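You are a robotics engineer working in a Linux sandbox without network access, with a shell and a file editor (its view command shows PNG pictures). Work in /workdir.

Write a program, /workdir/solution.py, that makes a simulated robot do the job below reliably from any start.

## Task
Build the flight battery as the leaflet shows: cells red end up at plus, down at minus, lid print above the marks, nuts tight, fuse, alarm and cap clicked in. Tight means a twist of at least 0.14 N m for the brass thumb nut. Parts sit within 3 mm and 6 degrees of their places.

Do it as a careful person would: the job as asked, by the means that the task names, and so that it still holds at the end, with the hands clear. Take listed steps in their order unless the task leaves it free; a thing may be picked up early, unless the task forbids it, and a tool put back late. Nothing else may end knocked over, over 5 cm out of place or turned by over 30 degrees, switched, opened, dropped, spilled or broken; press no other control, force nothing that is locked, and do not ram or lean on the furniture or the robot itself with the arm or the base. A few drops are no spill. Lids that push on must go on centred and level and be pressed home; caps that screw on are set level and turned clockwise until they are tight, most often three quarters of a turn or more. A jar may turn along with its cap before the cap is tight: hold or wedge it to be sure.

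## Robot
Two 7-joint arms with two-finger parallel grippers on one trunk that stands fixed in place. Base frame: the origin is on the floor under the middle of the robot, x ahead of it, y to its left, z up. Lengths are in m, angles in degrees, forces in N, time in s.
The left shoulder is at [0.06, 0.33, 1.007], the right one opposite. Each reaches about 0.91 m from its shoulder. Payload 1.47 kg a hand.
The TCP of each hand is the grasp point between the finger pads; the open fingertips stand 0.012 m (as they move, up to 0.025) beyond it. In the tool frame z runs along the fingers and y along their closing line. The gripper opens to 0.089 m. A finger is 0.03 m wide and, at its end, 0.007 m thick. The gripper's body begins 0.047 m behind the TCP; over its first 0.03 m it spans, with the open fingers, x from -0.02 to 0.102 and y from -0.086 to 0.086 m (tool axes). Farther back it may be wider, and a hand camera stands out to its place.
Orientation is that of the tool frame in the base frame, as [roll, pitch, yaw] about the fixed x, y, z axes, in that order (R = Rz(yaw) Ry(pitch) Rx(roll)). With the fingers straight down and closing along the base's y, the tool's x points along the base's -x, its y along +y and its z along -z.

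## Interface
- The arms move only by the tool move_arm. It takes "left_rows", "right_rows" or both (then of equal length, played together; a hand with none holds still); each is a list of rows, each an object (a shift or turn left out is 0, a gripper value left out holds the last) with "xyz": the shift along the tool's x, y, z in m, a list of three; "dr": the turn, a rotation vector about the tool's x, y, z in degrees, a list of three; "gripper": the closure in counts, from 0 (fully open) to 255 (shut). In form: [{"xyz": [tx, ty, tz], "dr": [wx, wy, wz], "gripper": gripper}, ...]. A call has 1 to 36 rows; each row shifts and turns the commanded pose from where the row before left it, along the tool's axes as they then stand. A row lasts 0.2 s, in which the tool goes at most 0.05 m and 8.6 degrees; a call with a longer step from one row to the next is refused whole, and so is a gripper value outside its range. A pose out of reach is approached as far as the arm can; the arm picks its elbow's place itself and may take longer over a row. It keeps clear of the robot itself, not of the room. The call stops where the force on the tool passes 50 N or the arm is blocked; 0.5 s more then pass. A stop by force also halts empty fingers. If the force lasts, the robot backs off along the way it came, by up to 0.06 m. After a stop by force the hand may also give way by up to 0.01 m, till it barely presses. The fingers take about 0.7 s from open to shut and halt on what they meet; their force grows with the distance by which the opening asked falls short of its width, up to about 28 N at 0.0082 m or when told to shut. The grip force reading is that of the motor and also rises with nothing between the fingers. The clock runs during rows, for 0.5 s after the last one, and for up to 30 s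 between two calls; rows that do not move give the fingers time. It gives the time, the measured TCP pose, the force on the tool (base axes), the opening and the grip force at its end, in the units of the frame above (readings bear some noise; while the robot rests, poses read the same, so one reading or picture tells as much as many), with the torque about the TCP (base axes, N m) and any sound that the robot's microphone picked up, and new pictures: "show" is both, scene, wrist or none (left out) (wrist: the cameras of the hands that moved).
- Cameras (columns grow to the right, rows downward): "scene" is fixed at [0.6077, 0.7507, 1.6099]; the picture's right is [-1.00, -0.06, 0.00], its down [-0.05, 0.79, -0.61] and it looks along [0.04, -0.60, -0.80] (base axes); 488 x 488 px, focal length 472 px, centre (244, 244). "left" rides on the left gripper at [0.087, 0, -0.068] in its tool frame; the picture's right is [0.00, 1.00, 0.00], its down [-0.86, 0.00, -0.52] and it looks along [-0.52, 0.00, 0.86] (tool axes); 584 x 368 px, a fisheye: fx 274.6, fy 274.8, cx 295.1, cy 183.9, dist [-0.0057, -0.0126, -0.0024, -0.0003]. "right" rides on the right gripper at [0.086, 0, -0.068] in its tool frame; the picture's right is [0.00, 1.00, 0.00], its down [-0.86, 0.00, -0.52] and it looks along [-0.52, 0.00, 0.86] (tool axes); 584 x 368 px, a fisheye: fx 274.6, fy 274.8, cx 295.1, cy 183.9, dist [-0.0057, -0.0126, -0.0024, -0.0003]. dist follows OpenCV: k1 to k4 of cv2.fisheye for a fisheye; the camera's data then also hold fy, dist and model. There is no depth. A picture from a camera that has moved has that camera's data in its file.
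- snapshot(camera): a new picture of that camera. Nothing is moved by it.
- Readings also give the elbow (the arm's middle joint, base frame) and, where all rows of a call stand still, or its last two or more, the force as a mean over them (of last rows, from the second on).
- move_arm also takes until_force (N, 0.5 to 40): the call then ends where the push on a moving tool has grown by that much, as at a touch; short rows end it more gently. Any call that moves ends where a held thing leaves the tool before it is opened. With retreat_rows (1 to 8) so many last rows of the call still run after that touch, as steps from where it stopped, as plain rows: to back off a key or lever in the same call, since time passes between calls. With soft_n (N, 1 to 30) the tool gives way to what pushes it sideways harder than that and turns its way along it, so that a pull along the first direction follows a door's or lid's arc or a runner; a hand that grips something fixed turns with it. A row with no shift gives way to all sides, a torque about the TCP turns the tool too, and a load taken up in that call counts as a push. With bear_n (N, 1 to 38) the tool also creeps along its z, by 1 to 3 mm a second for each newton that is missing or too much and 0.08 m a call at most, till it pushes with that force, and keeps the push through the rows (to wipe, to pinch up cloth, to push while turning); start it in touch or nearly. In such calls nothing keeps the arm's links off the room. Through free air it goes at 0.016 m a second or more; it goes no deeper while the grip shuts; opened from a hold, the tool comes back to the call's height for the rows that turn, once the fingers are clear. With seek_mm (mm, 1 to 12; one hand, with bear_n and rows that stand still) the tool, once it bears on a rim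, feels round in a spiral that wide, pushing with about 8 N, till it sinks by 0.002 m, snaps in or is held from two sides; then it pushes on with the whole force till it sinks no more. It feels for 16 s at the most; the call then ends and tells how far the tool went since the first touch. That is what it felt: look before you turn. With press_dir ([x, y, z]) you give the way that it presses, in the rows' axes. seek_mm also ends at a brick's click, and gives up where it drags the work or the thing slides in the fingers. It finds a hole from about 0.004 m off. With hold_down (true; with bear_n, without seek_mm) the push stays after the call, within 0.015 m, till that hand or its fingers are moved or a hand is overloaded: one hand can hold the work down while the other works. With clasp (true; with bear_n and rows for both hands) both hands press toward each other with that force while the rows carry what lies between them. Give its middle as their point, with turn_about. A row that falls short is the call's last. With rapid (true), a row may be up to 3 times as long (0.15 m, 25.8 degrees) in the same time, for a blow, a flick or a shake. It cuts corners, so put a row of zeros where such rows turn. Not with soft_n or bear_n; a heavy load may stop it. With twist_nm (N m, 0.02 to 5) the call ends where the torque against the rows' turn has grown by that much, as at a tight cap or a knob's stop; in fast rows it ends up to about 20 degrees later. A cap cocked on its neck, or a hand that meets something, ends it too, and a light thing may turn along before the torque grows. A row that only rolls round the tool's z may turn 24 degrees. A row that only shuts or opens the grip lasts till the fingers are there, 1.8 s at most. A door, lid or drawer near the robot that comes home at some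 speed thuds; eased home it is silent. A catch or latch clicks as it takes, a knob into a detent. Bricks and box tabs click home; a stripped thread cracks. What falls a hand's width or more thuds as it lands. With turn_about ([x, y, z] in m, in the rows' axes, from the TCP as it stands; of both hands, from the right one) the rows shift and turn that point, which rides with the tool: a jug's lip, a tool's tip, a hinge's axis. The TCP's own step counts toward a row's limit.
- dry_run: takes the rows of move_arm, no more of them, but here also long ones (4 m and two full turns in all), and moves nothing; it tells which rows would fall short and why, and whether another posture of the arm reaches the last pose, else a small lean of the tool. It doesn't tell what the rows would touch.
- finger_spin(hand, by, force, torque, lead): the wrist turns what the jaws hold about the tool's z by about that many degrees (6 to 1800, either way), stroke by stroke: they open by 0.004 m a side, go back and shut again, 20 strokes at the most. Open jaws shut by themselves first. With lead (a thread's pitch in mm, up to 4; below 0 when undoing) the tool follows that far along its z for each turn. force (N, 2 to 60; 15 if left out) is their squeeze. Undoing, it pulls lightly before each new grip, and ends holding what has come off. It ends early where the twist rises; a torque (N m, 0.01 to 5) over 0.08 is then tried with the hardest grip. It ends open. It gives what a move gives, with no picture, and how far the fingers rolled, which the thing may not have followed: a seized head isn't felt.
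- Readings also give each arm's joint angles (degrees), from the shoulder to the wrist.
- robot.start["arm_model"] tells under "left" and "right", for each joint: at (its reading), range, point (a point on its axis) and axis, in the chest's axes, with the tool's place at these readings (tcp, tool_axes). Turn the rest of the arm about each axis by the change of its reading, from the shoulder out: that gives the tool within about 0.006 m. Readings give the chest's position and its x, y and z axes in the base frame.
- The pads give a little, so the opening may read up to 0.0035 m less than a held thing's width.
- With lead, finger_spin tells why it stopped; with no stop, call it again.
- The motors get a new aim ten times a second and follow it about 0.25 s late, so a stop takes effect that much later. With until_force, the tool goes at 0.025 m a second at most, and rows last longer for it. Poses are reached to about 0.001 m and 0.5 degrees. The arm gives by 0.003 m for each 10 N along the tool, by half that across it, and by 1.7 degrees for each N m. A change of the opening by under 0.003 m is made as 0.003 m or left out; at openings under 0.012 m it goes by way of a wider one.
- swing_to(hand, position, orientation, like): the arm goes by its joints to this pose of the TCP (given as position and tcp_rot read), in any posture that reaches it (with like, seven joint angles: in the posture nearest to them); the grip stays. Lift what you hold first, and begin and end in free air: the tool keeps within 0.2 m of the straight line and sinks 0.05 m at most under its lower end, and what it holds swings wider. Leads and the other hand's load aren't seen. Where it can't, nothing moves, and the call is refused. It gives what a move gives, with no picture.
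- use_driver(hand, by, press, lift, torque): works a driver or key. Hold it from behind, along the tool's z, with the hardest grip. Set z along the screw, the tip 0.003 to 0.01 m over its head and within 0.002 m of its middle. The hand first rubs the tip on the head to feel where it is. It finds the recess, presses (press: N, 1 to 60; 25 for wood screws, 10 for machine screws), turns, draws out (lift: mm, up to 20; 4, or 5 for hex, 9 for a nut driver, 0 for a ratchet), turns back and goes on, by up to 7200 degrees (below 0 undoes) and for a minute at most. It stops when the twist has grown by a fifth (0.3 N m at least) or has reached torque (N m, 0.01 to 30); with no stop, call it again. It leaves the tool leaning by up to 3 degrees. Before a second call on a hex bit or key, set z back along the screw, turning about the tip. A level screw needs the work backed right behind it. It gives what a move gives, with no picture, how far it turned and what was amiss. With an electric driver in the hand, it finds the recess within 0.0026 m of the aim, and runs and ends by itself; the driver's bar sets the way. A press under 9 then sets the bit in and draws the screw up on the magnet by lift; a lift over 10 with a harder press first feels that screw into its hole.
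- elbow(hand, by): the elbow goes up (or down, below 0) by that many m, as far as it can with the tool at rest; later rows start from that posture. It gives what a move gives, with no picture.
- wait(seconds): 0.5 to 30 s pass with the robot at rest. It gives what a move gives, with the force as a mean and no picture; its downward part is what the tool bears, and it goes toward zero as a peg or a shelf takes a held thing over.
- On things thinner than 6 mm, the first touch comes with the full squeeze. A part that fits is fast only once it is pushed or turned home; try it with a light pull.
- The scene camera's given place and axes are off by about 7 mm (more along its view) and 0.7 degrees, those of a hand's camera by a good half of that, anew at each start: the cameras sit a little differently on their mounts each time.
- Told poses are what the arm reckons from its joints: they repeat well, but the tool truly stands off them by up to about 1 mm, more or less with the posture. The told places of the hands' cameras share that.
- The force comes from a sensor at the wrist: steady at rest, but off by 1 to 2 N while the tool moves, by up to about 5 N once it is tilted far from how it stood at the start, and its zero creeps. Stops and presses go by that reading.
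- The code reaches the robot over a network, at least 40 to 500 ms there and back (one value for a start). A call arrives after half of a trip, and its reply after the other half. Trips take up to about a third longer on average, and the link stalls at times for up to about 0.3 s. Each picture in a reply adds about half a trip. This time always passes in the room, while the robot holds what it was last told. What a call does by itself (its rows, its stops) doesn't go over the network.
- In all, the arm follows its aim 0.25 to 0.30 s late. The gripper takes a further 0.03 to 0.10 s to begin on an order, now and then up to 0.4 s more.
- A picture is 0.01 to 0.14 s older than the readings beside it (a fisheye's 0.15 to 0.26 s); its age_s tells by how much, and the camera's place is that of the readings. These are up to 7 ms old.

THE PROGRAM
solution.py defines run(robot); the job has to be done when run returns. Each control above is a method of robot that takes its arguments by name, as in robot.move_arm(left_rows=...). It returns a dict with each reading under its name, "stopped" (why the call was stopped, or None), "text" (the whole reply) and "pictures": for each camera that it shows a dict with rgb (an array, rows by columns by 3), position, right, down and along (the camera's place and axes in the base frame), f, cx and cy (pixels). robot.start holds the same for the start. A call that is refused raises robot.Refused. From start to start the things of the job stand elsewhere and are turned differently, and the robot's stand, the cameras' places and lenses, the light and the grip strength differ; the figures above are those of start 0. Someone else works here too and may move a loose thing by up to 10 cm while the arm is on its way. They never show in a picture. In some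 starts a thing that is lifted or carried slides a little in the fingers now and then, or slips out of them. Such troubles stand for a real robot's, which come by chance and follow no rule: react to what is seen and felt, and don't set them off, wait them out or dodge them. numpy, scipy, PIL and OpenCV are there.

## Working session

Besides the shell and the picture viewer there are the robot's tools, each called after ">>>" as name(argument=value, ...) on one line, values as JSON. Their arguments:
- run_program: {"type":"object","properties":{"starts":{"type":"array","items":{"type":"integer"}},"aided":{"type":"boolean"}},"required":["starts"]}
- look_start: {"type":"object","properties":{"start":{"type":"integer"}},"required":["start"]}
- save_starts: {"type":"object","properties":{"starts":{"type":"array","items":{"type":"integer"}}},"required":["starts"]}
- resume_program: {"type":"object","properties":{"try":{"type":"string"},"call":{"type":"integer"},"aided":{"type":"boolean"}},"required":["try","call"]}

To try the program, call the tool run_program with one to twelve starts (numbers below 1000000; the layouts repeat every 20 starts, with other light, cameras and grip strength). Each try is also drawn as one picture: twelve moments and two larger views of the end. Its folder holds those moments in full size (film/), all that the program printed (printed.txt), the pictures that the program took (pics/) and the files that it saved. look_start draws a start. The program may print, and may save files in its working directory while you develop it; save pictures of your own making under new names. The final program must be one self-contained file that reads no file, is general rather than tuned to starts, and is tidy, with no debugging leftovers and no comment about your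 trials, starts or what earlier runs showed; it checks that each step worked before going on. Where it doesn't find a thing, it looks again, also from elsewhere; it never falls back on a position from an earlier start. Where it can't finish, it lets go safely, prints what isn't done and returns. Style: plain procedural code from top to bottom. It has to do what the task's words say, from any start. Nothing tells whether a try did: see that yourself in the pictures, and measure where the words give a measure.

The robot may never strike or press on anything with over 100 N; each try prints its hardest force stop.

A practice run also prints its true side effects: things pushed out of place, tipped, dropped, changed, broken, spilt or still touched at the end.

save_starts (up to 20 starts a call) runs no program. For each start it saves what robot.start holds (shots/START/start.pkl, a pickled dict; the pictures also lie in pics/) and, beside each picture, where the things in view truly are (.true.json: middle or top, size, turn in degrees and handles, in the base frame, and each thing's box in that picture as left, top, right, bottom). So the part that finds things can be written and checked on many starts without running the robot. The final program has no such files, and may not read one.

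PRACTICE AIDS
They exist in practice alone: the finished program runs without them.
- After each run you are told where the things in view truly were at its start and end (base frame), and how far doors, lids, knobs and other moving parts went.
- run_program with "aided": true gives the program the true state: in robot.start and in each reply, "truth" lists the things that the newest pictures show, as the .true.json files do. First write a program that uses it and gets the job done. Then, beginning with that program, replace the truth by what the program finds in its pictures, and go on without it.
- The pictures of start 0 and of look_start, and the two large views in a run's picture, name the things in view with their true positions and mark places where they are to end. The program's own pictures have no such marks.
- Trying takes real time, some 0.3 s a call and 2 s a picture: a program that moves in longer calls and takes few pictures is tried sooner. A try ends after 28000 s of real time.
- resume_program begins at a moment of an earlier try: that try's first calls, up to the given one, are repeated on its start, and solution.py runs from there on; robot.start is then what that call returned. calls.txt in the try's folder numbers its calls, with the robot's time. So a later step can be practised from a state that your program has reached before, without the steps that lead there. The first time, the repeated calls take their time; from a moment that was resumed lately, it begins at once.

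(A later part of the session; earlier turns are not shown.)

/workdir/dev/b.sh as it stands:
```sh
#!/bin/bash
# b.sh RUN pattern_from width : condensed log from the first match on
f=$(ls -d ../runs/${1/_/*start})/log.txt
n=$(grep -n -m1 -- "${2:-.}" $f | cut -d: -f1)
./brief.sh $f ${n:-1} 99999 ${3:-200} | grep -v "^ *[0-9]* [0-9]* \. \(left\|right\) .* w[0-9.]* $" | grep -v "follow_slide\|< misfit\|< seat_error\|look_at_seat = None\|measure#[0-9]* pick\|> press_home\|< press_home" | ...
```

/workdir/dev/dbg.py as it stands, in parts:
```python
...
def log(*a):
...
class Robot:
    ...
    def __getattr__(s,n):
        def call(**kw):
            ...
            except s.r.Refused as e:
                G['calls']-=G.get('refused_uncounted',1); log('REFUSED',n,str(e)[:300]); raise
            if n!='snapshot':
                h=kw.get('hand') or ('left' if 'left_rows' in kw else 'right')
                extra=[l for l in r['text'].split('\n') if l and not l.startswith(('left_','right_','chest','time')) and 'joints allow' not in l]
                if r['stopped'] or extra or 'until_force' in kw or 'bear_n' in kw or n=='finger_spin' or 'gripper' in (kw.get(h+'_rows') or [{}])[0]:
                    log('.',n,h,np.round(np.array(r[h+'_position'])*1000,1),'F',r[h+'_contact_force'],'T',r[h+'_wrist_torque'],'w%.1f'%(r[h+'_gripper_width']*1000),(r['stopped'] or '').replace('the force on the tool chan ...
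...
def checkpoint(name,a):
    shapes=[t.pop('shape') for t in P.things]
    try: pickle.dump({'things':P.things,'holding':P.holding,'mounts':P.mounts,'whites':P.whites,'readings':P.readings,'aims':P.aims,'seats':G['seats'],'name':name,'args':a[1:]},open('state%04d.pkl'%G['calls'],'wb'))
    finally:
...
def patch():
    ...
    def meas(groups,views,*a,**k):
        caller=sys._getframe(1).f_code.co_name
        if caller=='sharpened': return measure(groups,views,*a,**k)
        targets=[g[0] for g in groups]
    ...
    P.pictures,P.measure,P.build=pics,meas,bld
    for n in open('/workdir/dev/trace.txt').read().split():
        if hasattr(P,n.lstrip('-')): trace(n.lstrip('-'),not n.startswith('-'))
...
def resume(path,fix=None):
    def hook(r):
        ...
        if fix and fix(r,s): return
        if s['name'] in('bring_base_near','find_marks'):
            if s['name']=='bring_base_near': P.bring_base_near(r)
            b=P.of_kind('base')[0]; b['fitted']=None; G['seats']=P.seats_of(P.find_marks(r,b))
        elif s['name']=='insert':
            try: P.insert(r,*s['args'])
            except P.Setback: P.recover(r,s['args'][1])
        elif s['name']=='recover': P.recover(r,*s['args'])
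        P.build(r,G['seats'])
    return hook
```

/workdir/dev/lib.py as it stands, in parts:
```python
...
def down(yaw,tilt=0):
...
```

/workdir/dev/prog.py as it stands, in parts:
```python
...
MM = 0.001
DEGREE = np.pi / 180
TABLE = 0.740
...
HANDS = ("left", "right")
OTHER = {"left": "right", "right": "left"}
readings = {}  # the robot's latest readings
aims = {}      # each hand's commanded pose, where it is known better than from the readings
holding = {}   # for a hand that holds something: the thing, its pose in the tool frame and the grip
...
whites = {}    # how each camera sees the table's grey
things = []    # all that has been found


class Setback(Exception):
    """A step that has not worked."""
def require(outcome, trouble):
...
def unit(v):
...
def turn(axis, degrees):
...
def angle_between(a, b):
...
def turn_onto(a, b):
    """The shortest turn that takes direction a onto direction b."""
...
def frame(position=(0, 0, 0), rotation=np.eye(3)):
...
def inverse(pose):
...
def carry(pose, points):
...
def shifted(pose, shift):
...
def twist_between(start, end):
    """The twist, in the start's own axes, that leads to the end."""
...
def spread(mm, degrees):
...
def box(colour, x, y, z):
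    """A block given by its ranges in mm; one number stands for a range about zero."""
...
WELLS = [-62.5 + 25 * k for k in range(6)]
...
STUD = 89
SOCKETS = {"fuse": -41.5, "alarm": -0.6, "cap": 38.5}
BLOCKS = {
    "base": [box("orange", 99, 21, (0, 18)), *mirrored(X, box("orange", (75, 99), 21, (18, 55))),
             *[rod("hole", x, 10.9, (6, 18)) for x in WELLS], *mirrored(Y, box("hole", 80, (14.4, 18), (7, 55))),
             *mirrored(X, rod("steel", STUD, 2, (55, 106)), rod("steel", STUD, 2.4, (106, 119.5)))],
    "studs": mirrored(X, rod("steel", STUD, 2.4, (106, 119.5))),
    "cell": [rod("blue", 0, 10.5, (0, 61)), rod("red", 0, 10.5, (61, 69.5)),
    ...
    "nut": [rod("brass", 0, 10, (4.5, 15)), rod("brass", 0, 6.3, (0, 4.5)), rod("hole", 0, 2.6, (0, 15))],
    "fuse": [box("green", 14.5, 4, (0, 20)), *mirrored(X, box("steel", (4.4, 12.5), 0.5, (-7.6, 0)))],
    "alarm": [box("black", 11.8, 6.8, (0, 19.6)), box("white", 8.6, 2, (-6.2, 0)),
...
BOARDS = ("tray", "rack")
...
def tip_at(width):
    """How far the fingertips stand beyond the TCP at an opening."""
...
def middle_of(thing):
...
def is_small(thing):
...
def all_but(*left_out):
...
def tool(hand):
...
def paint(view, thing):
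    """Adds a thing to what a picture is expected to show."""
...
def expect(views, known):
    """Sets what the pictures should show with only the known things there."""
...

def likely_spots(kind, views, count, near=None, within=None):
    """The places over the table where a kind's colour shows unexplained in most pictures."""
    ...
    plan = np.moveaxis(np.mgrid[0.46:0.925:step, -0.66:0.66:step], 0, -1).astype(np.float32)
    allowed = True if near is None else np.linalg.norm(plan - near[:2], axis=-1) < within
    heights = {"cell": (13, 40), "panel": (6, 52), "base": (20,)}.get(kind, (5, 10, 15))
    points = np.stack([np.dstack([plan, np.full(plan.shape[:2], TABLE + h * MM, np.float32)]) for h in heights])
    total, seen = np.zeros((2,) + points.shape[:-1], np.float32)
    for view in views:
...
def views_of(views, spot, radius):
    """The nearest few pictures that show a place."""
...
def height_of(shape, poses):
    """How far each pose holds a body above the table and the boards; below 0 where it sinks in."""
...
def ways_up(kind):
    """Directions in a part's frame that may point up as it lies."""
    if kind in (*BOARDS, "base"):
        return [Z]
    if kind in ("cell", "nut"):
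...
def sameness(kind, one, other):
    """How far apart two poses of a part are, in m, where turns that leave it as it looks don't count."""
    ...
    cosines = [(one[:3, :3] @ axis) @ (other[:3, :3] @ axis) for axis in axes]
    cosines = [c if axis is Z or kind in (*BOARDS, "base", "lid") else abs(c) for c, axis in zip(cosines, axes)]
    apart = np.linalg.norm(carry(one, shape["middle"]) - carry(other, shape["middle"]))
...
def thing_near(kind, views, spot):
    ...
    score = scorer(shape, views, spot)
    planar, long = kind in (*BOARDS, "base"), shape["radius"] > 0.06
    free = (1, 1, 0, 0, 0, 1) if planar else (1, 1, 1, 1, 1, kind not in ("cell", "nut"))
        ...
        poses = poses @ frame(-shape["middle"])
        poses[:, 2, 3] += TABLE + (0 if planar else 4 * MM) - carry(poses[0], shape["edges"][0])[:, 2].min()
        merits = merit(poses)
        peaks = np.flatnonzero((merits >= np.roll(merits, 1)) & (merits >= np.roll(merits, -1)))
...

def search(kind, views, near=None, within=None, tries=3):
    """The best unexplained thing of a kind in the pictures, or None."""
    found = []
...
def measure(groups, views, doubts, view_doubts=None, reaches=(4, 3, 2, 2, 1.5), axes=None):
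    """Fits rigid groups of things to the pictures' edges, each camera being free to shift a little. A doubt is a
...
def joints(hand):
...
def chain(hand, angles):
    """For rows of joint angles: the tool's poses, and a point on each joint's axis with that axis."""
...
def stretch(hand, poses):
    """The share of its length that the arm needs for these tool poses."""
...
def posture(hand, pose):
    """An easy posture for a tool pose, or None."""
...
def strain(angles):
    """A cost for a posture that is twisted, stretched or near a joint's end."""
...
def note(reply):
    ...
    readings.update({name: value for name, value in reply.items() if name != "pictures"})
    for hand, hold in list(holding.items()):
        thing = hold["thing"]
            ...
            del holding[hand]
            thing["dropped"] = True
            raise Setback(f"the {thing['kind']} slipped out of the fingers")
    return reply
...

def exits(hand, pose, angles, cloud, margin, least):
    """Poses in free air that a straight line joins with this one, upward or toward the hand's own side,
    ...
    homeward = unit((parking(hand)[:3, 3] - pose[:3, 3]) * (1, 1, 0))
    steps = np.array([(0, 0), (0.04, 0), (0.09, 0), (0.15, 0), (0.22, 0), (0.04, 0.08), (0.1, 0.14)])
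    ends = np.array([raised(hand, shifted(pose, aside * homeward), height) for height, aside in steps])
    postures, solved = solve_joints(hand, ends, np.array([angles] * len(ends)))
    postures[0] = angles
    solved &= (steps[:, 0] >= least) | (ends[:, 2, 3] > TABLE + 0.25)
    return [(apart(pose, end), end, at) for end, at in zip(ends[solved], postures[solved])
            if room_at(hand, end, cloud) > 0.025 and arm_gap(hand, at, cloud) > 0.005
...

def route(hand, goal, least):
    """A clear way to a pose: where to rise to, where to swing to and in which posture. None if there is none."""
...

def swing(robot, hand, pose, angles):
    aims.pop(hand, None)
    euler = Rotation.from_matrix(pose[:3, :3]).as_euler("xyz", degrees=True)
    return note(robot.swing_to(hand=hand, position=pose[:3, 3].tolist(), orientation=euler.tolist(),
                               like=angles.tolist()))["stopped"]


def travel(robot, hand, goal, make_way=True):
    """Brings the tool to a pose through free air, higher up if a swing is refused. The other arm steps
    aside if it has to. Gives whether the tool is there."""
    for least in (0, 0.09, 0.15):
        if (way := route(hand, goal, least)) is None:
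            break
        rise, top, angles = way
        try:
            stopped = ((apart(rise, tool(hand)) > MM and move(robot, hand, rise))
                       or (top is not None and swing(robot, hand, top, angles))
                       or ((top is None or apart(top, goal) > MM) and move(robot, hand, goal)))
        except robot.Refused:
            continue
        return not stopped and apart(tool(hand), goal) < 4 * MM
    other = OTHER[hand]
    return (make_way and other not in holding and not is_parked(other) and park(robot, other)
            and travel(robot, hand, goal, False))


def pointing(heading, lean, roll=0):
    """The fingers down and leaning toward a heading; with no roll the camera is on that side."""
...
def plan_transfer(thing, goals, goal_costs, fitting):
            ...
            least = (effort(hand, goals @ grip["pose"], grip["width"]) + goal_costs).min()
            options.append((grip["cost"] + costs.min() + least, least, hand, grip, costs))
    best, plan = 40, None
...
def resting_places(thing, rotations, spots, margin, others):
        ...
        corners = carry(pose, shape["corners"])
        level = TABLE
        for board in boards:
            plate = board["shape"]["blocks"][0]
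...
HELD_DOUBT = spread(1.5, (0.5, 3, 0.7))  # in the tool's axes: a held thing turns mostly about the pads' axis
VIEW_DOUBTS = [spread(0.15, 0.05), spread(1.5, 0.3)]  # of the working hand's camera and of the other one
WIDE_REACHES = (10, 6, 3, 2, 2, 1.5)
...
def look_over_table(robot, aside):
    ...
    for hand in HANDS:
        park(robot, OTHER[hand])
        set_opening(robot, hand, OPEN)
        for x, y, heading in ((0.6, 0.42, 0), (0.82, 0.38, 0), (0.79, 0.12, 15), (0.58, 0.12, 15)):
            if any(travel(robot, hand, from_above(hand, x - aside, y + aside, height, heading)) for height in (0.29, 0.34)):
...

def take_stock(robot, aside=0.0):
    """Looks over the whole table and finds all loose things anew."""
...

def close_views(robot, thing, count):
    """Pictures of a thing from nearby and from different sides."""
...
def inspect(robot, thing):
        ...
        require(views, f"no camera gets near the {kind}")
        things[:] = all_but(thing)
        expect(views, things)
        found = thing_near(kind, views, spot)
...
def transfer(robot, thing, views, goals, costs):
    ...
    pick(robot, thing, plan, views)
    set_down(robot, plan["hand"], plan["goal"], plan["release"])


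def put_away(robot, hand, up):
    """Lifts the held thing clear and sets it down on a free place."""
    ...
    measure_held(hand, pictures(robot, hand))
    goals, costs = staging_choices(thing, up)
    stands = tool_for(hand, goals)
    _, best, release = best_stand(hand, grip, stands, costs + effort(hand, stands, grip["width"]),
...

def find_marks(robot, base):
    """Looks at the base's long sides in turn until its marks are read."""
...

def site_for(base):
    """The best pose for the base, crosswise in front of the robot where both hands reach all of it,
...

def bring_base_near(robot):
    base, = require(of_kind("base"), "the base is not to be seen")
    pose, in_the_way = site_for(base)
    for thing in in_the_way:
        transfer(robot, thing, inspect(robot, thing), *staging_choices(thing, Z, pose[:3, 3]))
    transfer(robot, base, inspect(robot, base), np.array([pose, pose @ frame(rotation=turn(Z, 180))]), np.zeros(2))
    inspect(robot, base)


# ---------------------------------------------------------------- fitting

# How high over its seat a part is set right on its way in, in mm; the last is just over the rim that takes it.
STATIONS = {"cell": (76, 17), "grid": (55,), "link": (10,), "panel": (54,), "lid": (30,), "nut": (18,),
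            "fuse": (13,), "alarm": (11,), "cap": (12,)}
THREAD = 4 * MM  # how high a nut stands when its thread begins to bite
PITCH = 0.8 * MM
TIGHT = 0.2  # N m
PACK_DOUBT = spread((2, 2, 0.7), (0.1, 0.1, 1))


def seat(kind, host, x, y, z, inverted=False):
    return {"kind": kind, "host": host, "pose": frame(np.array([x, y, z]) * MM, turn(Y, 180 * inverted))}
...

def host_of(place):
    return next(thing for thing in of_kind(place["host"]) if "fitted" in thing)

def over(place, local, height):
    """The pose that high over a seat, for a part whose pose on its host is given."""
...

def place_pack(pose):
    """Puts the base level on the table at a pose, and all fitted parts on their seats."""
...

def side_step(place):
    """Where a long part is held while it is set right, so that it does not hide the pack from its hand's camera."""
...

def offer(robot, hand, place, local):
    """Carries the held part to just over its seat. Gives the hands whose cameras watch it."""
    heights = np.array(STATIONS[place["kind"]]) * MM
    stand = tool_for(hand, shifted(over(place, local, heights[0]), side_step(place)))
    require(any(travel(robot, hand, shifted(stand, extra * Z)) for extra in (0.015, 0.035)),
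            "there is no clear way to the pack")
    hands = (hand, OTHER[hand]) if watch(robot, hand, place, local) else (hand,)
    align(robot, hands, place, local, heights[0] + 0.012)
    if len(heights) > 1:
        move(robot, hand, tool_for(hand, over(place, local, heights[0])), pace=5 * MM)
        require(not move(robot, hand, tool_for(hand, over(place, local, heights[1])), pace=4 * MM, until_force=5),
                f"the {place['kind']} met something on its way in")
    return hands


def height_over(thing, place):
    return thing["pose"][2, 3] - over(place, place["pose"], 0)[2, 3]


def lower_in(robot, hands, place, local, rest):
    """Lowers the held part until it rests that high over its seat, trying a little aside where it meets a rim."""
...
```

View /workdir/runs/019_start9/film.png

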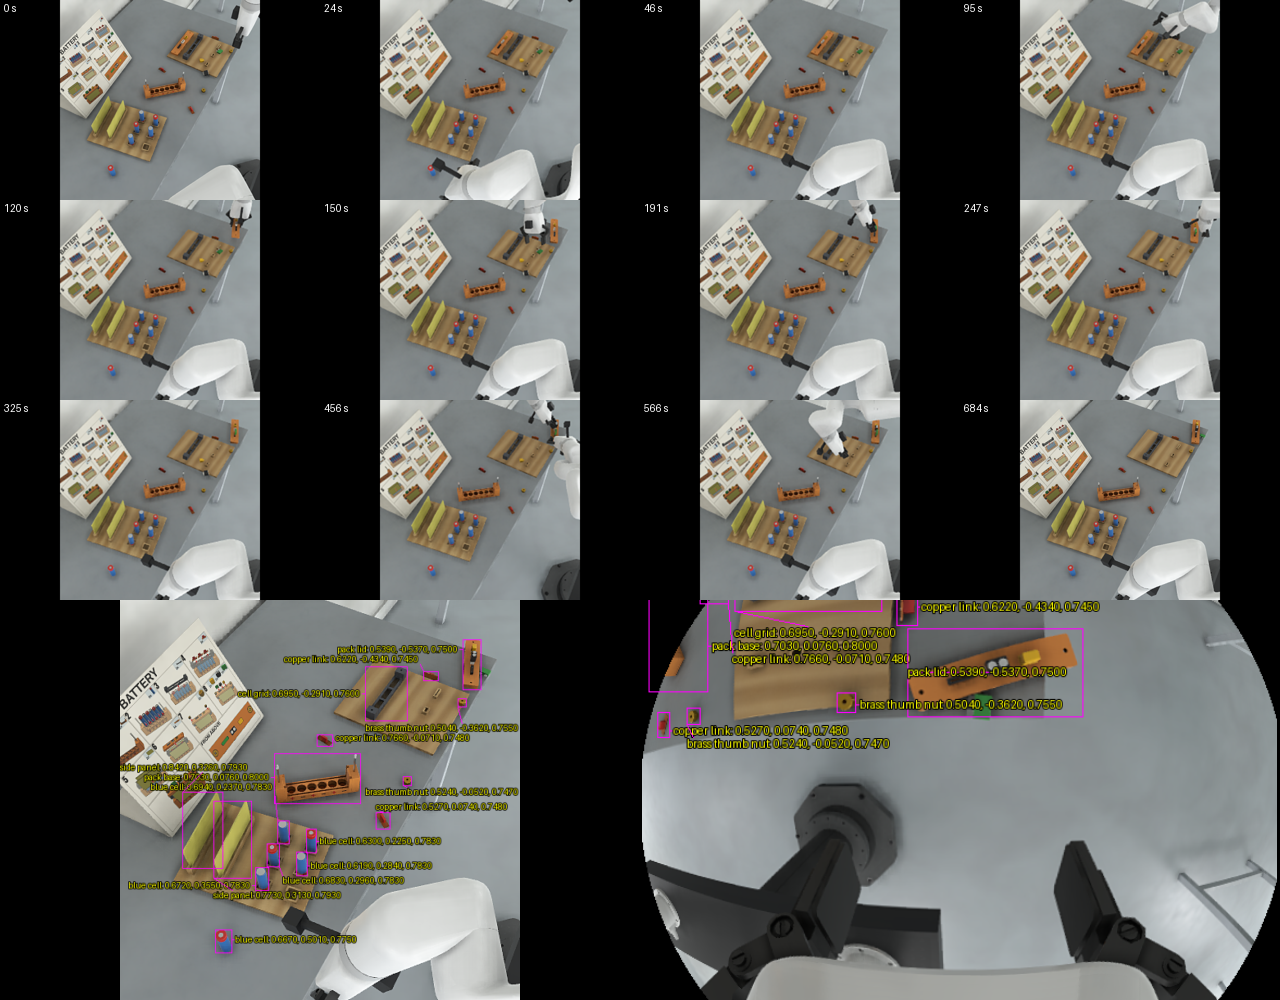

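```bash
cd /workdir/dev; python3 - <<'EOF'
import re
def sub(path,old,new,n=1):
    s=open(path).read(); assert s.count(old)>=1,(path,old); open(path,'w').write(s.replace(old,new) if n==0 else s.replace(old,new,n))
def between(path,a,b,new):
    s=open(path).read(); i=s.index(a); j=s.index(b,i) if b else len(s); open(path,'w').write(s[:i]+new+s[j:])
A,B,C,D,E,F,G=['src/'+n for n in('a_geometry.py','b_shapes.py','c_vision.py','d_motion.py','e_grasps.py','f_handling.py','g_task.py')]
sub(A,'things = []    # all that has been found\n','''things = []    # all that has been found; a part of the pack has its seat under "fitted"
sounds = []    # what has been heard since a part was last taken
shunned = []   # the plans that have been tried in vain on the present part
''')
sub(B,'{"fuse": -41.5, "alarm": -0.6, "cap": 38.5}','{"fuse": -41.1, "alarm": 0, "cap": 39}')
sub(B,'box("steel", (4.4, 12.5), 0.5, (-7.6, 0))','box("steel", (4.4, 12.5), 0.5, (-7.2, 0))')
open(B,'a').write('''def pack_parts():
    return [thing for thing in things if "fitted" in thing]


def stands_level(kind):
    return kind in (*BOARDS, "base") or kind.startswith("pack")


def over_pack(points):
    """Which points lie over the pack's outline, once it has been begun."""
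    found = np.zeros(points.shape[:-1], bool)
    for base in pack_parts():
        if base["kind"] == "base":
            found |= (np.abs(carry(inverse(base["pose"]), points)[..., :2]) < (0.105, 0.028)).all(-1)
    return found


''')
# vision
between(C,'    allowed = True if near is None','    total, seen','''    heights = {"cell": (13, 40), "panel": (6, 52)}.get(kind, (20,) if stands_level(kind) else (5, 10, 15))
    shelves = (28, 62, 84, 102, 116) if pack_parts() else ()  # heights at which a part may lie on the pack
    points = np.stack([np.dstack([plan, np.full(plan.shape[:2], TABLE + h * MM, np.float32)]) for h in heights + shelves])
    allowed = np.linalg.norm(points[..., :2] - near[:2], axis=-1) < within
    allowed[len(heights):] &= over_pack(points[len(heights):])
''')
sub(C,'def likely_spots(kind, views, count, near=None, within=None):','def likely_spots(kind, views, count, near, within):')
sub(C,'''    if kind in (*BOARDS, "base"):
        return [Z]''','''    if stands_level(kind):
        return [Z]''')
sub(C,'c if axis is Z or kind in (*BOARDS, "base", "lid") else','c if axis is Z or stands_level(kind) or kind == "lid" else')
sub(C,'planar, long = kind in (*BOARDS, "base"), shape','planar, long = stands_level(kind), shape')
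sub(C,'''        poses[:, 2, 3] += TABLE + (0 if planar else 4 * MM) - carry(poses[0], shape["edges"][0])[:, 2].min()
''','''        sink = carry(poses[0], shape["edges"][0])[:, 2].min() - TABLE - (0 if planar else 4 * MM)
        poses[:, 2, 3] -= min(sink, 0) if over_pack(spot) else sink
''')
sub(C,'def search(kind, views, near=None, within=None, tries=3):\n    """The best unexplained thing of a kind in the pictures, or None."""','def search(kind, views, near, within, tries=3):\n    """The best unexplained thing of a kind that the pictures show within a distance of a place, or None."""')
# motion
sub(D,'''    for hand, hold in list(holding.items()):''','''    sounds.append(str(reply.get("heard")))
    for hand, hold in list(holding.items()):''')
sub(D,'''            thing["dropped"] = True
''','''            things[:] = all_but(thing)
''')
sub(D,'def exits(hand, pose, angles, cloud, margin, least):','def exits(hand, pose, angles, cloud, margin):')
sub(D,'''    steps = np.array([(0, 0), (0.04, 0), (0.09, 0), (0.15, 0), (0.22, 0), (0.04, 0.08), (0.1, 0.14)])
''','''    steps = (0, 0), (0.04, 0), (0.09, 0), (0.15, 0), (0.22, 0), (0.04, 0.08), (0.1, 0.14)
''')
sub(D,'''    solved &= (steps[:, 0] >= least) | (ends[:, 2, 3] > TABLE + 0.25)
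''','')
sub(D,'def route(hand, goal, least):','def route(hand, goal):')
sub(D,'margin, least)','margin)',0)
between(D,'def swing(','def pointing(','''def swing(robot, hand, pose, angles):
    """Moves by the joints to a pose in a posture; where that is refused, leads the tool along the same curve."""
    aims.pop(hand, None)
    euler = Rotation.from_matrix(pose[:3, :3]).as_euler("xyz", degrees=True)
    try:
        reply = robot.swing_to(hand=hand, position=pose[:3, 3].tolist(), orientation=euler.tolist(), like=angles.tolist())
    except robot.Refused:
        count = int(np.abs(angles - joints(hand)).max() / 6) + 3
        return move(robot, hand, *chain(hand, np.linspace(joints(hand), angles, count)[1:-1])[0], pose)
    return note(reply)["stopped"]


def travel(robot, hand, goal, make_way=True):
    """Brings the tool to a pose through free air; the other arm steps aside if it has to."""
    way, other = route(hand, goal), OTHER[hand]
    if way is None:
        return (make_way and other not in holding and not is_parked(other) and park(robot, other)
                and travel(robot, hand, goal, False))
    rise, top, angles = way
    stopped = ((apart(rise, tool(hand)) > MM and move(robot, hand, rise))
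               or (top is not None and swing(robot, hand, top, angles))
               or ((top is None or apart(top, goal) > MM) and move(robot, hand, goal)))
    return not stopped and apart(tool(hand), goal) < 4 * MM


''')
# grasps
sub(E,'''            options.append((grip["cost"] + costs.min() + least, least, hand, grip, costs))''','''            costs += sum(1.5 for old in shunned if old["hand"] == hand and old["grip"]["kind"] == grip["kind"]
                         and np.linalg.norm(twist_between(old["grip"]["pose"], grip["pose"])[3:]) < 20 * DEGREE)
            options.append((grip["cost"] + costs.min() + least, least, hand, grip, costs))''')
sub(E,'''        level = TABLE
''','''        level = TABLE if corners[:, 0].min() > 0.51 and np.abs(corners[:, 1]).max() < 0.56 else np.nan
''')
# handling
between(F,'def take_stock(','def close_views(','''def is_there(group, views, doubt):
    """Whether the pictures show a group of things about where it should be; it is measured on the way."""
    before = [thing["pose"] for thing in group]
    views = views_of(views, middle_of(group[0]), group[0]["shape"]["radius"])
    (good, count), = measure([group], views, [doubt], [spread(1, 0.3)] * len(views), WIDE_REACHES[is_small(group[0]) * 2:])
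    there = good > 0.55 * (count + 10)
    for thing, pose in zip(group, before):
        thing["pose"] = thing["pose"] if there else pose
    return there


def host_of(place):
    return next(thing for thing in of_kind(place["host"]) if "fitted" in thing)


def place_pack(pose):
    """Puts the base level on the table at a pose, and all fitted parts on their seats."""
    base, = of_kind("base")
    base["pose"] = frame((*pose[:2, 3], TABLE), turn_onto(pose[:3, 2], Z) @ pose[:3, :3])
    for kind in ("grid", "lid", None):
        for thing in things:
            if thing.get("fitted") and kind in (thing["kind"], None):
                thing["pose"] = host_of(thing["fitted"])["pose"] @ thing["fitted"]["pose"]


def pack_with(host=None):
    """The fitted parts that show where the pack is, with this one or else the top one first."""
    place_pack(of_kind("base")[0]["pose"])
    parts = [thing for kind in ("lid", "grid", "base") for thing in of_kind(kind) if "fitted" in thing]
    return sorted(parts, key=lambda thing: thing is not host)


def find_pack(views):
    """Finds the pack as far as it is built, after it may have been pushed aside."""
    if is_there(pack_with(), views, PACK_DOUBT):
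        return
    parts, before = pack_parts(), of_kind("base")[0]["pose"]
    kind = f"pack of {len(parts)}"
    BLOCKS[kind] = [{**block, "mid": carry(inverse(before) @ part["pose"], block["mid"])}
                    for part in sorted(parts, key=lambda part: list(BLOCKS).index(part["kind"]))
                    for block in part["shape"]["blocks"]]
    things[:] = all_but(*parts)
    expect(views, things)
    found = search(kind, views, before[:3, 3], 0.2)
    things.extend(parts)
    pose = require(found, "the pack is not to be seen")["pose"]
    place_pack(pose @ frame(rotation=turn(Z, 180 * (pose[:3, 0] @ before[:3, 0] < 0))))


def take_stock(robot, aside):
    """Looks over the whole table, and finds all that is not where it was or has not been found yet."""
    views = look_over_table(robot, aside)
    things[:] = [thing for thing in things if "fitted" in thing or thing["kind"] in BOARDS
                 or is_there([thing], views, spread(1, 1))]
    if pack_parts():
        find_pack(views)
    expect(views, things)
    for kind, count in STOCK.items():
        side = {"tray": -1, "rack": 1}.get(kind, 0)
        while len(of_kind(kind)) < count and (thing := search(kind, views, np.array([0.7, 0.35 * side]), 0.33 if side else 1)):
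            things.append(thing)
            for view in views:
                paint(view, thing)
    boards = [thing for thing in things if thing["kind"] in BOARDS]
    measure([[board] for board in boards], views, [spread((8, 8, 0.3), (0.2, 0.2, 4))] * len(boards), reaches=(6, 4, 3, 2))


''')
sub(F,'VIEW_DOUBTS = ','PACK_DOUBT = spread((2, 2, 0.7), (0.1, 0.1, 1))\nVIEW_DOUBTS = ')
sub(F,'''    park(robot, OTHER[hand])
    set_opening(robot, hand, OPEN)
    stand = thing["pose"] @ plan["pick"]''','''    shunned.append(plan)
    sounds.clear()
    park(robot, OTHER[hand])
    set_opening(robot, hand, OPEN)
    stand = thing["pose"] @ plan["pick"]''')
sub(F,'''    set_down(robot, plan["hand"], plan["goal"], plan["release"])
''','''    set_down(robot, plan["hand"], plan["goal"], plan["release"])
    shunned.pop()
''')
# task
between(G,'def find_marks(','def site_for(','''def find_marks(robot):
    """Looks at the base's long sides in turn until its marks are read, and begins the pack with it."""
    base, = require(of_kind("base"), "the base is not to be seen")
    spot = carry(base["pose"], 0.01 * Z)
    for side, hand in product(sorted((base["pose"][:3, 1], -base["pose"][:3, 1]), key=lambda side: side[0]), HANDS):
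        marks = spot + 0.023 * side + np.outer(WELLS, base["pose"][:3, 0]) * MM
        park(robot, OTHER[hand])
        if take_viewpoint(robot, hand, viewpoints(hand, spot, 0.18, lambda sights: -8 * sights @ unit(side + 0.7 * Z),
                                                  marks, things)):
            views = pictures(robot, hand)
            require(is_there([base], views, PACK_DOUBT), "the base is not where it was")
            if plus := read_marks(base, views):
                base["fitted"] = None
                return plus
    raise Setback("the base's marks are not to be seen")


''')
between(G,'def bring_base_near(','# ---------------------------------------------------------------- fitting','''def bring_base_near(robot):
    base, = require(of_kind("base"), "the base is not to be seen")
    pose, in_the_way = site_for(base)
    require(pose is not None, "there is no room for the base")
    for thing in in_the_way:
        transfer(robot, thing, inspect(robot, thing), *staging_choices(thing, Z, pose[:3, 3]))
    transfer(robot, base, inspect(robot, base), np.array([pose, pose @ frame(rotation=turn(Z, 180))]), np.zeros(2))
    inspect(robot, base)
    return True


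''')
between(G,'THREAD = 4','def seat(','''# How high over its seat a part stays until it is spun or pressed home.
PROUD = {"nut": 4 * MM, "fuse": 3 * MM, "alarm": 2 * MM, "cap": 2 * MM}
PITCH = 0.8 * MM
TIGHT = 0.2  # N m


''')
between(G,'def host_of(','def over(','')
between(G,'def place_pack(','def side_step(','')
between(G,'def offer(','def height_over(','''def offer(robot, hand, place, local):
    """Carries the held part over the pack, high enough to miss it if it has been shifted, and then down to just
    over its seat. Gives the hands whose cameras watch it."""
    thing, heights = holding[hand]["thing"], np.array(STATIONS[place["kind"]]) * MM
    goal = shifted(over(place, local, heights[0]), side_step(place))
    extra = max(0.14 - height_of(thing["shape"], goal), 0.02)
    require(any(travel(robot, hand, shifted(tool_for(hand, goal), height * Z)) for height in (extra, extra + 0.03, 0.015)),
            "there is no clear way to the pack")
    require(is_there(pack_with(), pictures(robot, hand), PACK_DOUBT), "the pack is not where it was")
    hands = (hand, OTHER[hand]) if watch(robot, hand, place, local) else (hand,)
    align(robot, hands, place, local, heights[0] + 0.012)
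    if len(heights) > 1:
        move(robot, hand, tool_for(hand, over(place, local, heights[0])), pace=5 * MM)
        require(not move(robot, hand, tool_for(hand, over(place, local, heights[1])), pace=4 * MM, until_force=5),
                f"the {place['kind']} met something on its way in")
    return hands


''')
between(G,'def lower_in(',None,'''def lower_in(robot, hands, place, local):
    """Lowers the held part into its place, trying a little aside where it meets a rim."""
    hand, height, rest = hands[0], STATIONS[place["kind"]][-1] * MM, PROUD.get(place["kind"], 0)
    for attempt in range(14):
        if attempt % 2 == 0:
            align(robot, hands, place, local, height)
        aside = turn(Z, 137 * attempt) @ X * 0.45 * MM * np.sqrt(max(attempt - 1, 0) / 2)
        stand = shifted(tool_for(hand, over(place, local, height)), aside)
        move(robot, hand, stand, pace=8 * MM)
        move(robot, hand, shifted(stand, (rest - height - 3 * MM) * Z), pace=max(MM, height / 33), until_force=4)
        if height_over(holding[hand]["thing"], place) < rest + 2.3 * MM:
            return
        move(robot, hand, stand, pace=4 * MM)
    raise Setback(f"the {place['kind']} does not go in")


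def sits(thing, place, views, doubts, proud=0.0):
    """Measures a part that has been let go. Gives whether it stands straight on its seat, or up to so much higher."""
    height = np.clip(height_over(thing, place), 0, proud)
    pack, middle = pack_with(host_of(place)), frame(thing["shape"]["middle"])
    thing["pose"] = over(place, place["pose"], height)
    (good, count), _ = measure([[thing], pack], views, [spread(1.5, 2), PACK_DOUBT], doubts[:len(views)], WIDE_REACHES)
    error = twist_between(over(place, place["pose"], 0) @ middle, thing["pose"] @ middle)
    return (good > 0.4 * count and np.linalg.norm(error[:2]) < 2.5 * MM and np.linalg.norm(error[3:]) < 6 * DEGREE
            and -2.5 * MM < height_over(thing, place) < proud + 2.3 * MM)


def seen_to_sit(robot, thing, place, proud=0.0):
    return sits(thing, place, close_views(robot, thing, 2), [spread(1, 0.3)] * 2, proud)


# ---------------------------------------------------------------- making fast

def stand_over(robot, thing, place, height, opening):
    """Brings the handier arm upright over a part that stands in its place. Gives that hand, and the tool pose
    that has the fingertips so high over the part's lower end."""
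    along = host_of(place)["pose"][:3, 0]
    heading, spot = np.degrees(np.arctan2(along[1], along[0])), thing["pose"][:3, 3] + (height + 0.07) * Z
    poses = [frame(spot, pointing(heading + angle, 0)) for angle in (0, 180)]
    options = [(strain(angles) + 3 * stretch(hand, pose), hand, pose) for hand, pose in product(HANDS, poses)
               if (angles := posture(hand, pose)) is not None]
    for _, hand, pose in sorted(options, key=lambda option: option[0]):
        park(robot, OTHER[hand])
        set_opening(robot, hand, 0.06)
        if travel(robot, hand, pose):
            proud = np.clip(height_over(thing, place), 0, PROUD[thing["kind"]])
            require(sits(thing, place, pictures(robot, hand), VIEW_DOUBTS, PROUD[thing["kind"]]),
                    f"the {thing['kind']} is not in its place")
            set_opening(robot, hand, opening)
            stand = frame(over(place, place["pose"], proud + height + tip_at(opening))[:3, 3], pose[:3, :3])
            move(robot, hand, shifted(stand, 0.02 * Z), pace=0.01)
            return hand, stand
    raise Setback("there is no clear way to the pack")


def spin(robot, nut, place, degrees):
    """Spins a nut on its stud by so much at the most. Gives whether it came tight."""
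    hand, stand = stand_over(robot, nut, place, 6 * MM, 0.036)
    reached, tight = feel_way(robot, hand, stand) < 2 * MM, False
    aims.pop(hand, None)
    while reached and degrees > 100 and not tight:
        reply = note(robot.finger_spin(hand=hand, by=min(degrees, 1080), force=15, torque=TIGHT, lead=PITCH / MM))
        degrees -= min(degrees, 1080)
        tight = "rose to the torque" in (reply["stopped"] or "")
    let_go(robot, hand, 0.036)
    require(reached, "the fingers do not get round the nut")
    return tight


def run_down(robot, nut, place):
    """Spins a nut nearly down to the lid, as one tight nut alone would lever the lid's other end up.
    Gives whether it went down."""
    for _ in range(3):
        if height_over(nut, place) > 1.8 * MM:
            spin(robot, nut, place, 360 * (min(height_over(nut, place), PROUD["nut"]) - 0.8 * MM) / PITCH)
            nut["pose"] = over(place, place["pose"], 1.5 * MM)
            require(seen_to_sit(robot, nut, place, PROUD["nut"]), "the nut is not on its stud")
    return height_over(nut, place) < 2.5 * MM


def tighten_nuts(robot):
    one, other = of_kind("nut")
    for nut in (one, other, one):
        require(spin(robot, nut, nut["fitted"], 2160), "a nut does not come tight")
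    return all(seen_to_sit(robot, nut, nut["fitted"]) for nut in (one, other))


def has_snapped():
    return any("snap" in sound or "click" in sound for sound in sounds)


def press_home(robot, plug, place):
    """Pushes a plug down with the shut fingertips, harder step by step. The arm bends aside under the load and
    would tip the pack, so each step makes up for that. Gives whether the plug snapped in."""
    hand, stand = stand_over(robot, plug, place, plug["shape"]["edges"][0][:, 2].max(), 0)
    move(robot, hand, shifted(stand, 3 * MM * Z), pace=3 * MM, until_force=5)
    start = aim = commanded(hand)
    unloaded = np.array(note(robot.wait(seconds=0.5))[hand + "_contact_force"])
    for _ in range(30):
        force, height = readings[hand + "_contact_force"] - unloaded, tool(hand)[2, 3]
        if has_snapped() or force[2] > 36 or height < stand[2, 3] - 7 * MM:
            break
        wanted = frame((*(stand[:2, 3] + 0.1 * MM * force[:2]), height - 1.2 * MM), stand[:3, :3])
        aims[hand], aim = aim, aim @ inverse(tool(hand)) @ wanted
        move(robot, hand, aim)
    aims[hand] = aim
    move(robot, hand, start, pace=4 * MM)
    rise(robot, hand, 0.04)
    return has_snapped()


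def make_fast(robot, thing, place):
    """Spins or presses home what needs it, and takes the part into the pack."""
    kind = thing["kind"]
    if kind == "nut":
        thing["placed"] = run_down(robot, thing, place)
        require(thing["placed"], "the nut does not take the thread")
    elif kind in SOCKETS:
        thing["placed"] = press_home(robot, thing, place)
        require(thing["placed"], f"the {kind} does not click in")
        thing["pose"] = over(place, place["pose"], 0)
        require(seen_to_sit(robot, thing, place), f"the {kind} does not sit in its place")
    thing["fitted"] = place
    return True


# ---------------------------------------------------------------- the job

def insert(robot, plan, place, local):
    """Fits the held part and looks whether it sits."""
    hand, kind = plan["hand"], place["kind"]
    thing, hands = holding[hand]["thing"], offer(robot, hand, place, local)
    lower_in(robot, hands, place, local)
    let_go(robot, hand, plan["release"])
    require(sits(thing, place, pictures(robot, *hands), VIEW_DOUBTS, PROUD.get(kind, 0)),
            f"the {kind} does not sit in its place")


def advance(robot, place):
    """Takes the handiest loose part for a seat and fits it, or sets it where a better grip can be had.
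    Gives whether the seat is filled."""
    kind, up, host = place["kind"], place["pose"][2, :3], host_of(place)["pose"]
    loose = require([thing for thing in of_kind(kind) if "fitted" not in thing], f"no loose {kind} is to be seen")
    thing = min(loose, key=lambda thing: angle_between(thing["pose"][2, :3], up) / 100 + middle_of(thing)[0]
                + 0.1 * thing.get("tries", 0) - 9 * over_pack(middle_of(thing)))
    thing["tries"], before = thing.get("tries", 0) + 1, thing["pose"]
    if thing.pop("placed", True) and sameness(kind, before, host @ place["pose"]) < 0.012:
        if seen_to_sit(robot, thing, place, PROUD.get(kind, 0)):
            return make_fast(robot, thing, place)
        thing["pose"] = before
    views, goals = inspect(robot, thing), host @ place["pose"] @ symmetries(kind)
    if plan := plan_transfer(thing, goals, np.zeros(len(goals)), True):
        pick(robot, thing, plan, views)
        insert(robot, plan, place, inverse(host) @ plan["goal"])
        return make_fast(robot, thing, place)
    transfer(robot, thing, views, *staging_choices(thing, up))
    thing["tries"] -= 2
    return False


def free_hands(robot):
    """Sets down what is held and withdraws both arms."""
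    for hand in HANDS:
        if hand in holding:
            put_away(robot, hand)
    for hand in HANDS:
        if not is_parked(hand):
            travel(robot, hand, raised(hand, tool(hand), 0.05), False)
    for hand in HANDS * 2:
        park(robot, hand)


def persist(robot, step, *arguments):
    """Repeats a step until it gives its result. After a setback the hands are freed and the table is looked
    over again, each time from a little elsewhere."""
    trouble = None
    shunned.clear()
    for attempt in range(10):
        try:
            if trouble:
                free_hands(robot)
                take_stock(robot, 0.035 * (attempt % 3 - 1))
                trouble = None
            if result := step(robot, *arguments):
                return result
        except (Setback, robot.Refused) as setback:
            trouble = setback
    raise Setback(trouble or "it does not get any further")


def get_bearings(robot):
    """Finds how the cameras sit, and then what lies on the table."""
    free_hands(robot)
    for hand in HANDS:
        require(hand in mounts or calibrate_camera(robot, hand), f"the {hand} camera does not show its fingers")
    for aside in (0, 0.035, -0.035):
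        if any(len(of_kind(kind)) < count for kind, count in STOCK.items()):
            take_stock(robot, aside)
    return True


def build(robot, seats):
    last_nut = [place for place in seats if place["kind"] == "nut"][-1]
    for place in seats:
        if not any(thing.get("fitted") is place for thing in things):
            persist(robot, advance, place)
            if place is last_nut:
                persist(robot, tighten_nuts)


def run(robot):
    note(robot.start)
    try:
        persist(robot, get_bearings)
        persist(robot, bring_base_near)
        build(robot, seats_of(persist(robot, find_marks)))
    except Setback as setback:
        fitted = [thing["kind"] for thing in pack_parts()]
        missing = [f"{count - fitted.count(kind)} {kind}" for kind, count in STOCK.items()
                   if kind not in BOARDS and fitted.count(kind) < count]
        print(f"Not done: {setback}. Still to fit: {', '.join(missing)}.")
    for _ in range(2):
        try:
            return free_hands(robot)
        except Setback:
            for hand in list(holding):
                feel_way(robot, hand, shifted(tool(hand), -0.2 * Z), 3)
                let_go(robot, hand, min(readings[hand + "_gripper_width"] + 0.012, OPEN))
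''')
sub(F,'def put_away(robot, hand, up):','def put_away(robot, hand):')
sub(F,'goals, costs = staging_choices(thing, up)\n    stands','goals, costs = staging_choices(thing, thing.get("up", Z))\n    stands')
sub(G,'''    thing["tries"], before = thing.get("tries", 0) + 1, thing["pose"]''','''    thing["tries"], thing["up"], before = thing.get("tries", 0) + 1, up, thing["pose"]''')
# dbg
s=open('dbg.py').read()
s=re.sub(r"CHECK=\(.*\)","CHECK=('advance','free_hands','insert','bring_base_near','find_marks','tighten_nuts','make_fast')",s)
i=s.index("        if s['name'] in('bring_base_near'")
s=s[:i]+'''        if s['name'] in('bring_base_near','find_marks'):
            if s['name']=='bring_base_near': P.persist(r,P.bring_base_near)
            G['seats']=P.seats_of(P.persist(r,P.find_marks))
        elif s['name']=='insert':
            t=P.holding[s['args'][0]['hand']]['thing']; P.insert(r,*s['args']); P.make_fast(r,t,s['args'][1])
        elif s['name']=='free_hands': P.free_hands(r); P.take_stock(r,0)
        elif s['name']=='tighten_nuts': P.persist(r,P.tighten_nuts)
        P.build(r,G['seats']); P.free_hands(r)
    return hook
'''
s=s.replace("G['calls']-=G.get('refused_uncounted',1); log('REFUSED',n,str(e)[:300]); raise","G['calls']-=1; log('REFUSED',n,str(e)[:30],P.joints(kw['hand']).round() if 'like' in kw else '',np.round(kw.get('like',0))); raise")
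s=s.replace("            if n!='snapshot':","""            if n=='swing_to': open('swings.txt','a').write('%s %s %s %s\\n'%(kw['hand'] in P.holding,P.joints(kw['hand']).round(),np.round(kw['like']),np.round(r[kw['hand']+'_joint angles'])))
            if n!='snapshot':""")
s=s.replace("if caller=='sharpened'","if caller in('sharpened',)")
s=s.replace("'aims':P.aims,","'aims':P.aims,'sounds':P.sounds,")
open('dbg.py','w').write(s)
open('trace.txt','w').write('calibrate_camera take_stock -search inspect pick set_down insert advance free_hands put_away bring_base_near find_marks -plan_transfer -site_for watch align offer lower_in -misfit -height_over -follow_slide -sits let_go tighten_nuts spin make_fast press_home find_pack\n')
EOF
sed -i "s/if r\['stopped'\] or extra or/if r['stopped'] or extra or abs(r[h+'_contact_force'][2])>5 or/" dbg.py
./full.sh; python3 -m pyflakes prog.py 2>/dev/null | head; python3 -c "import prog"
```

```text
(no output)
```

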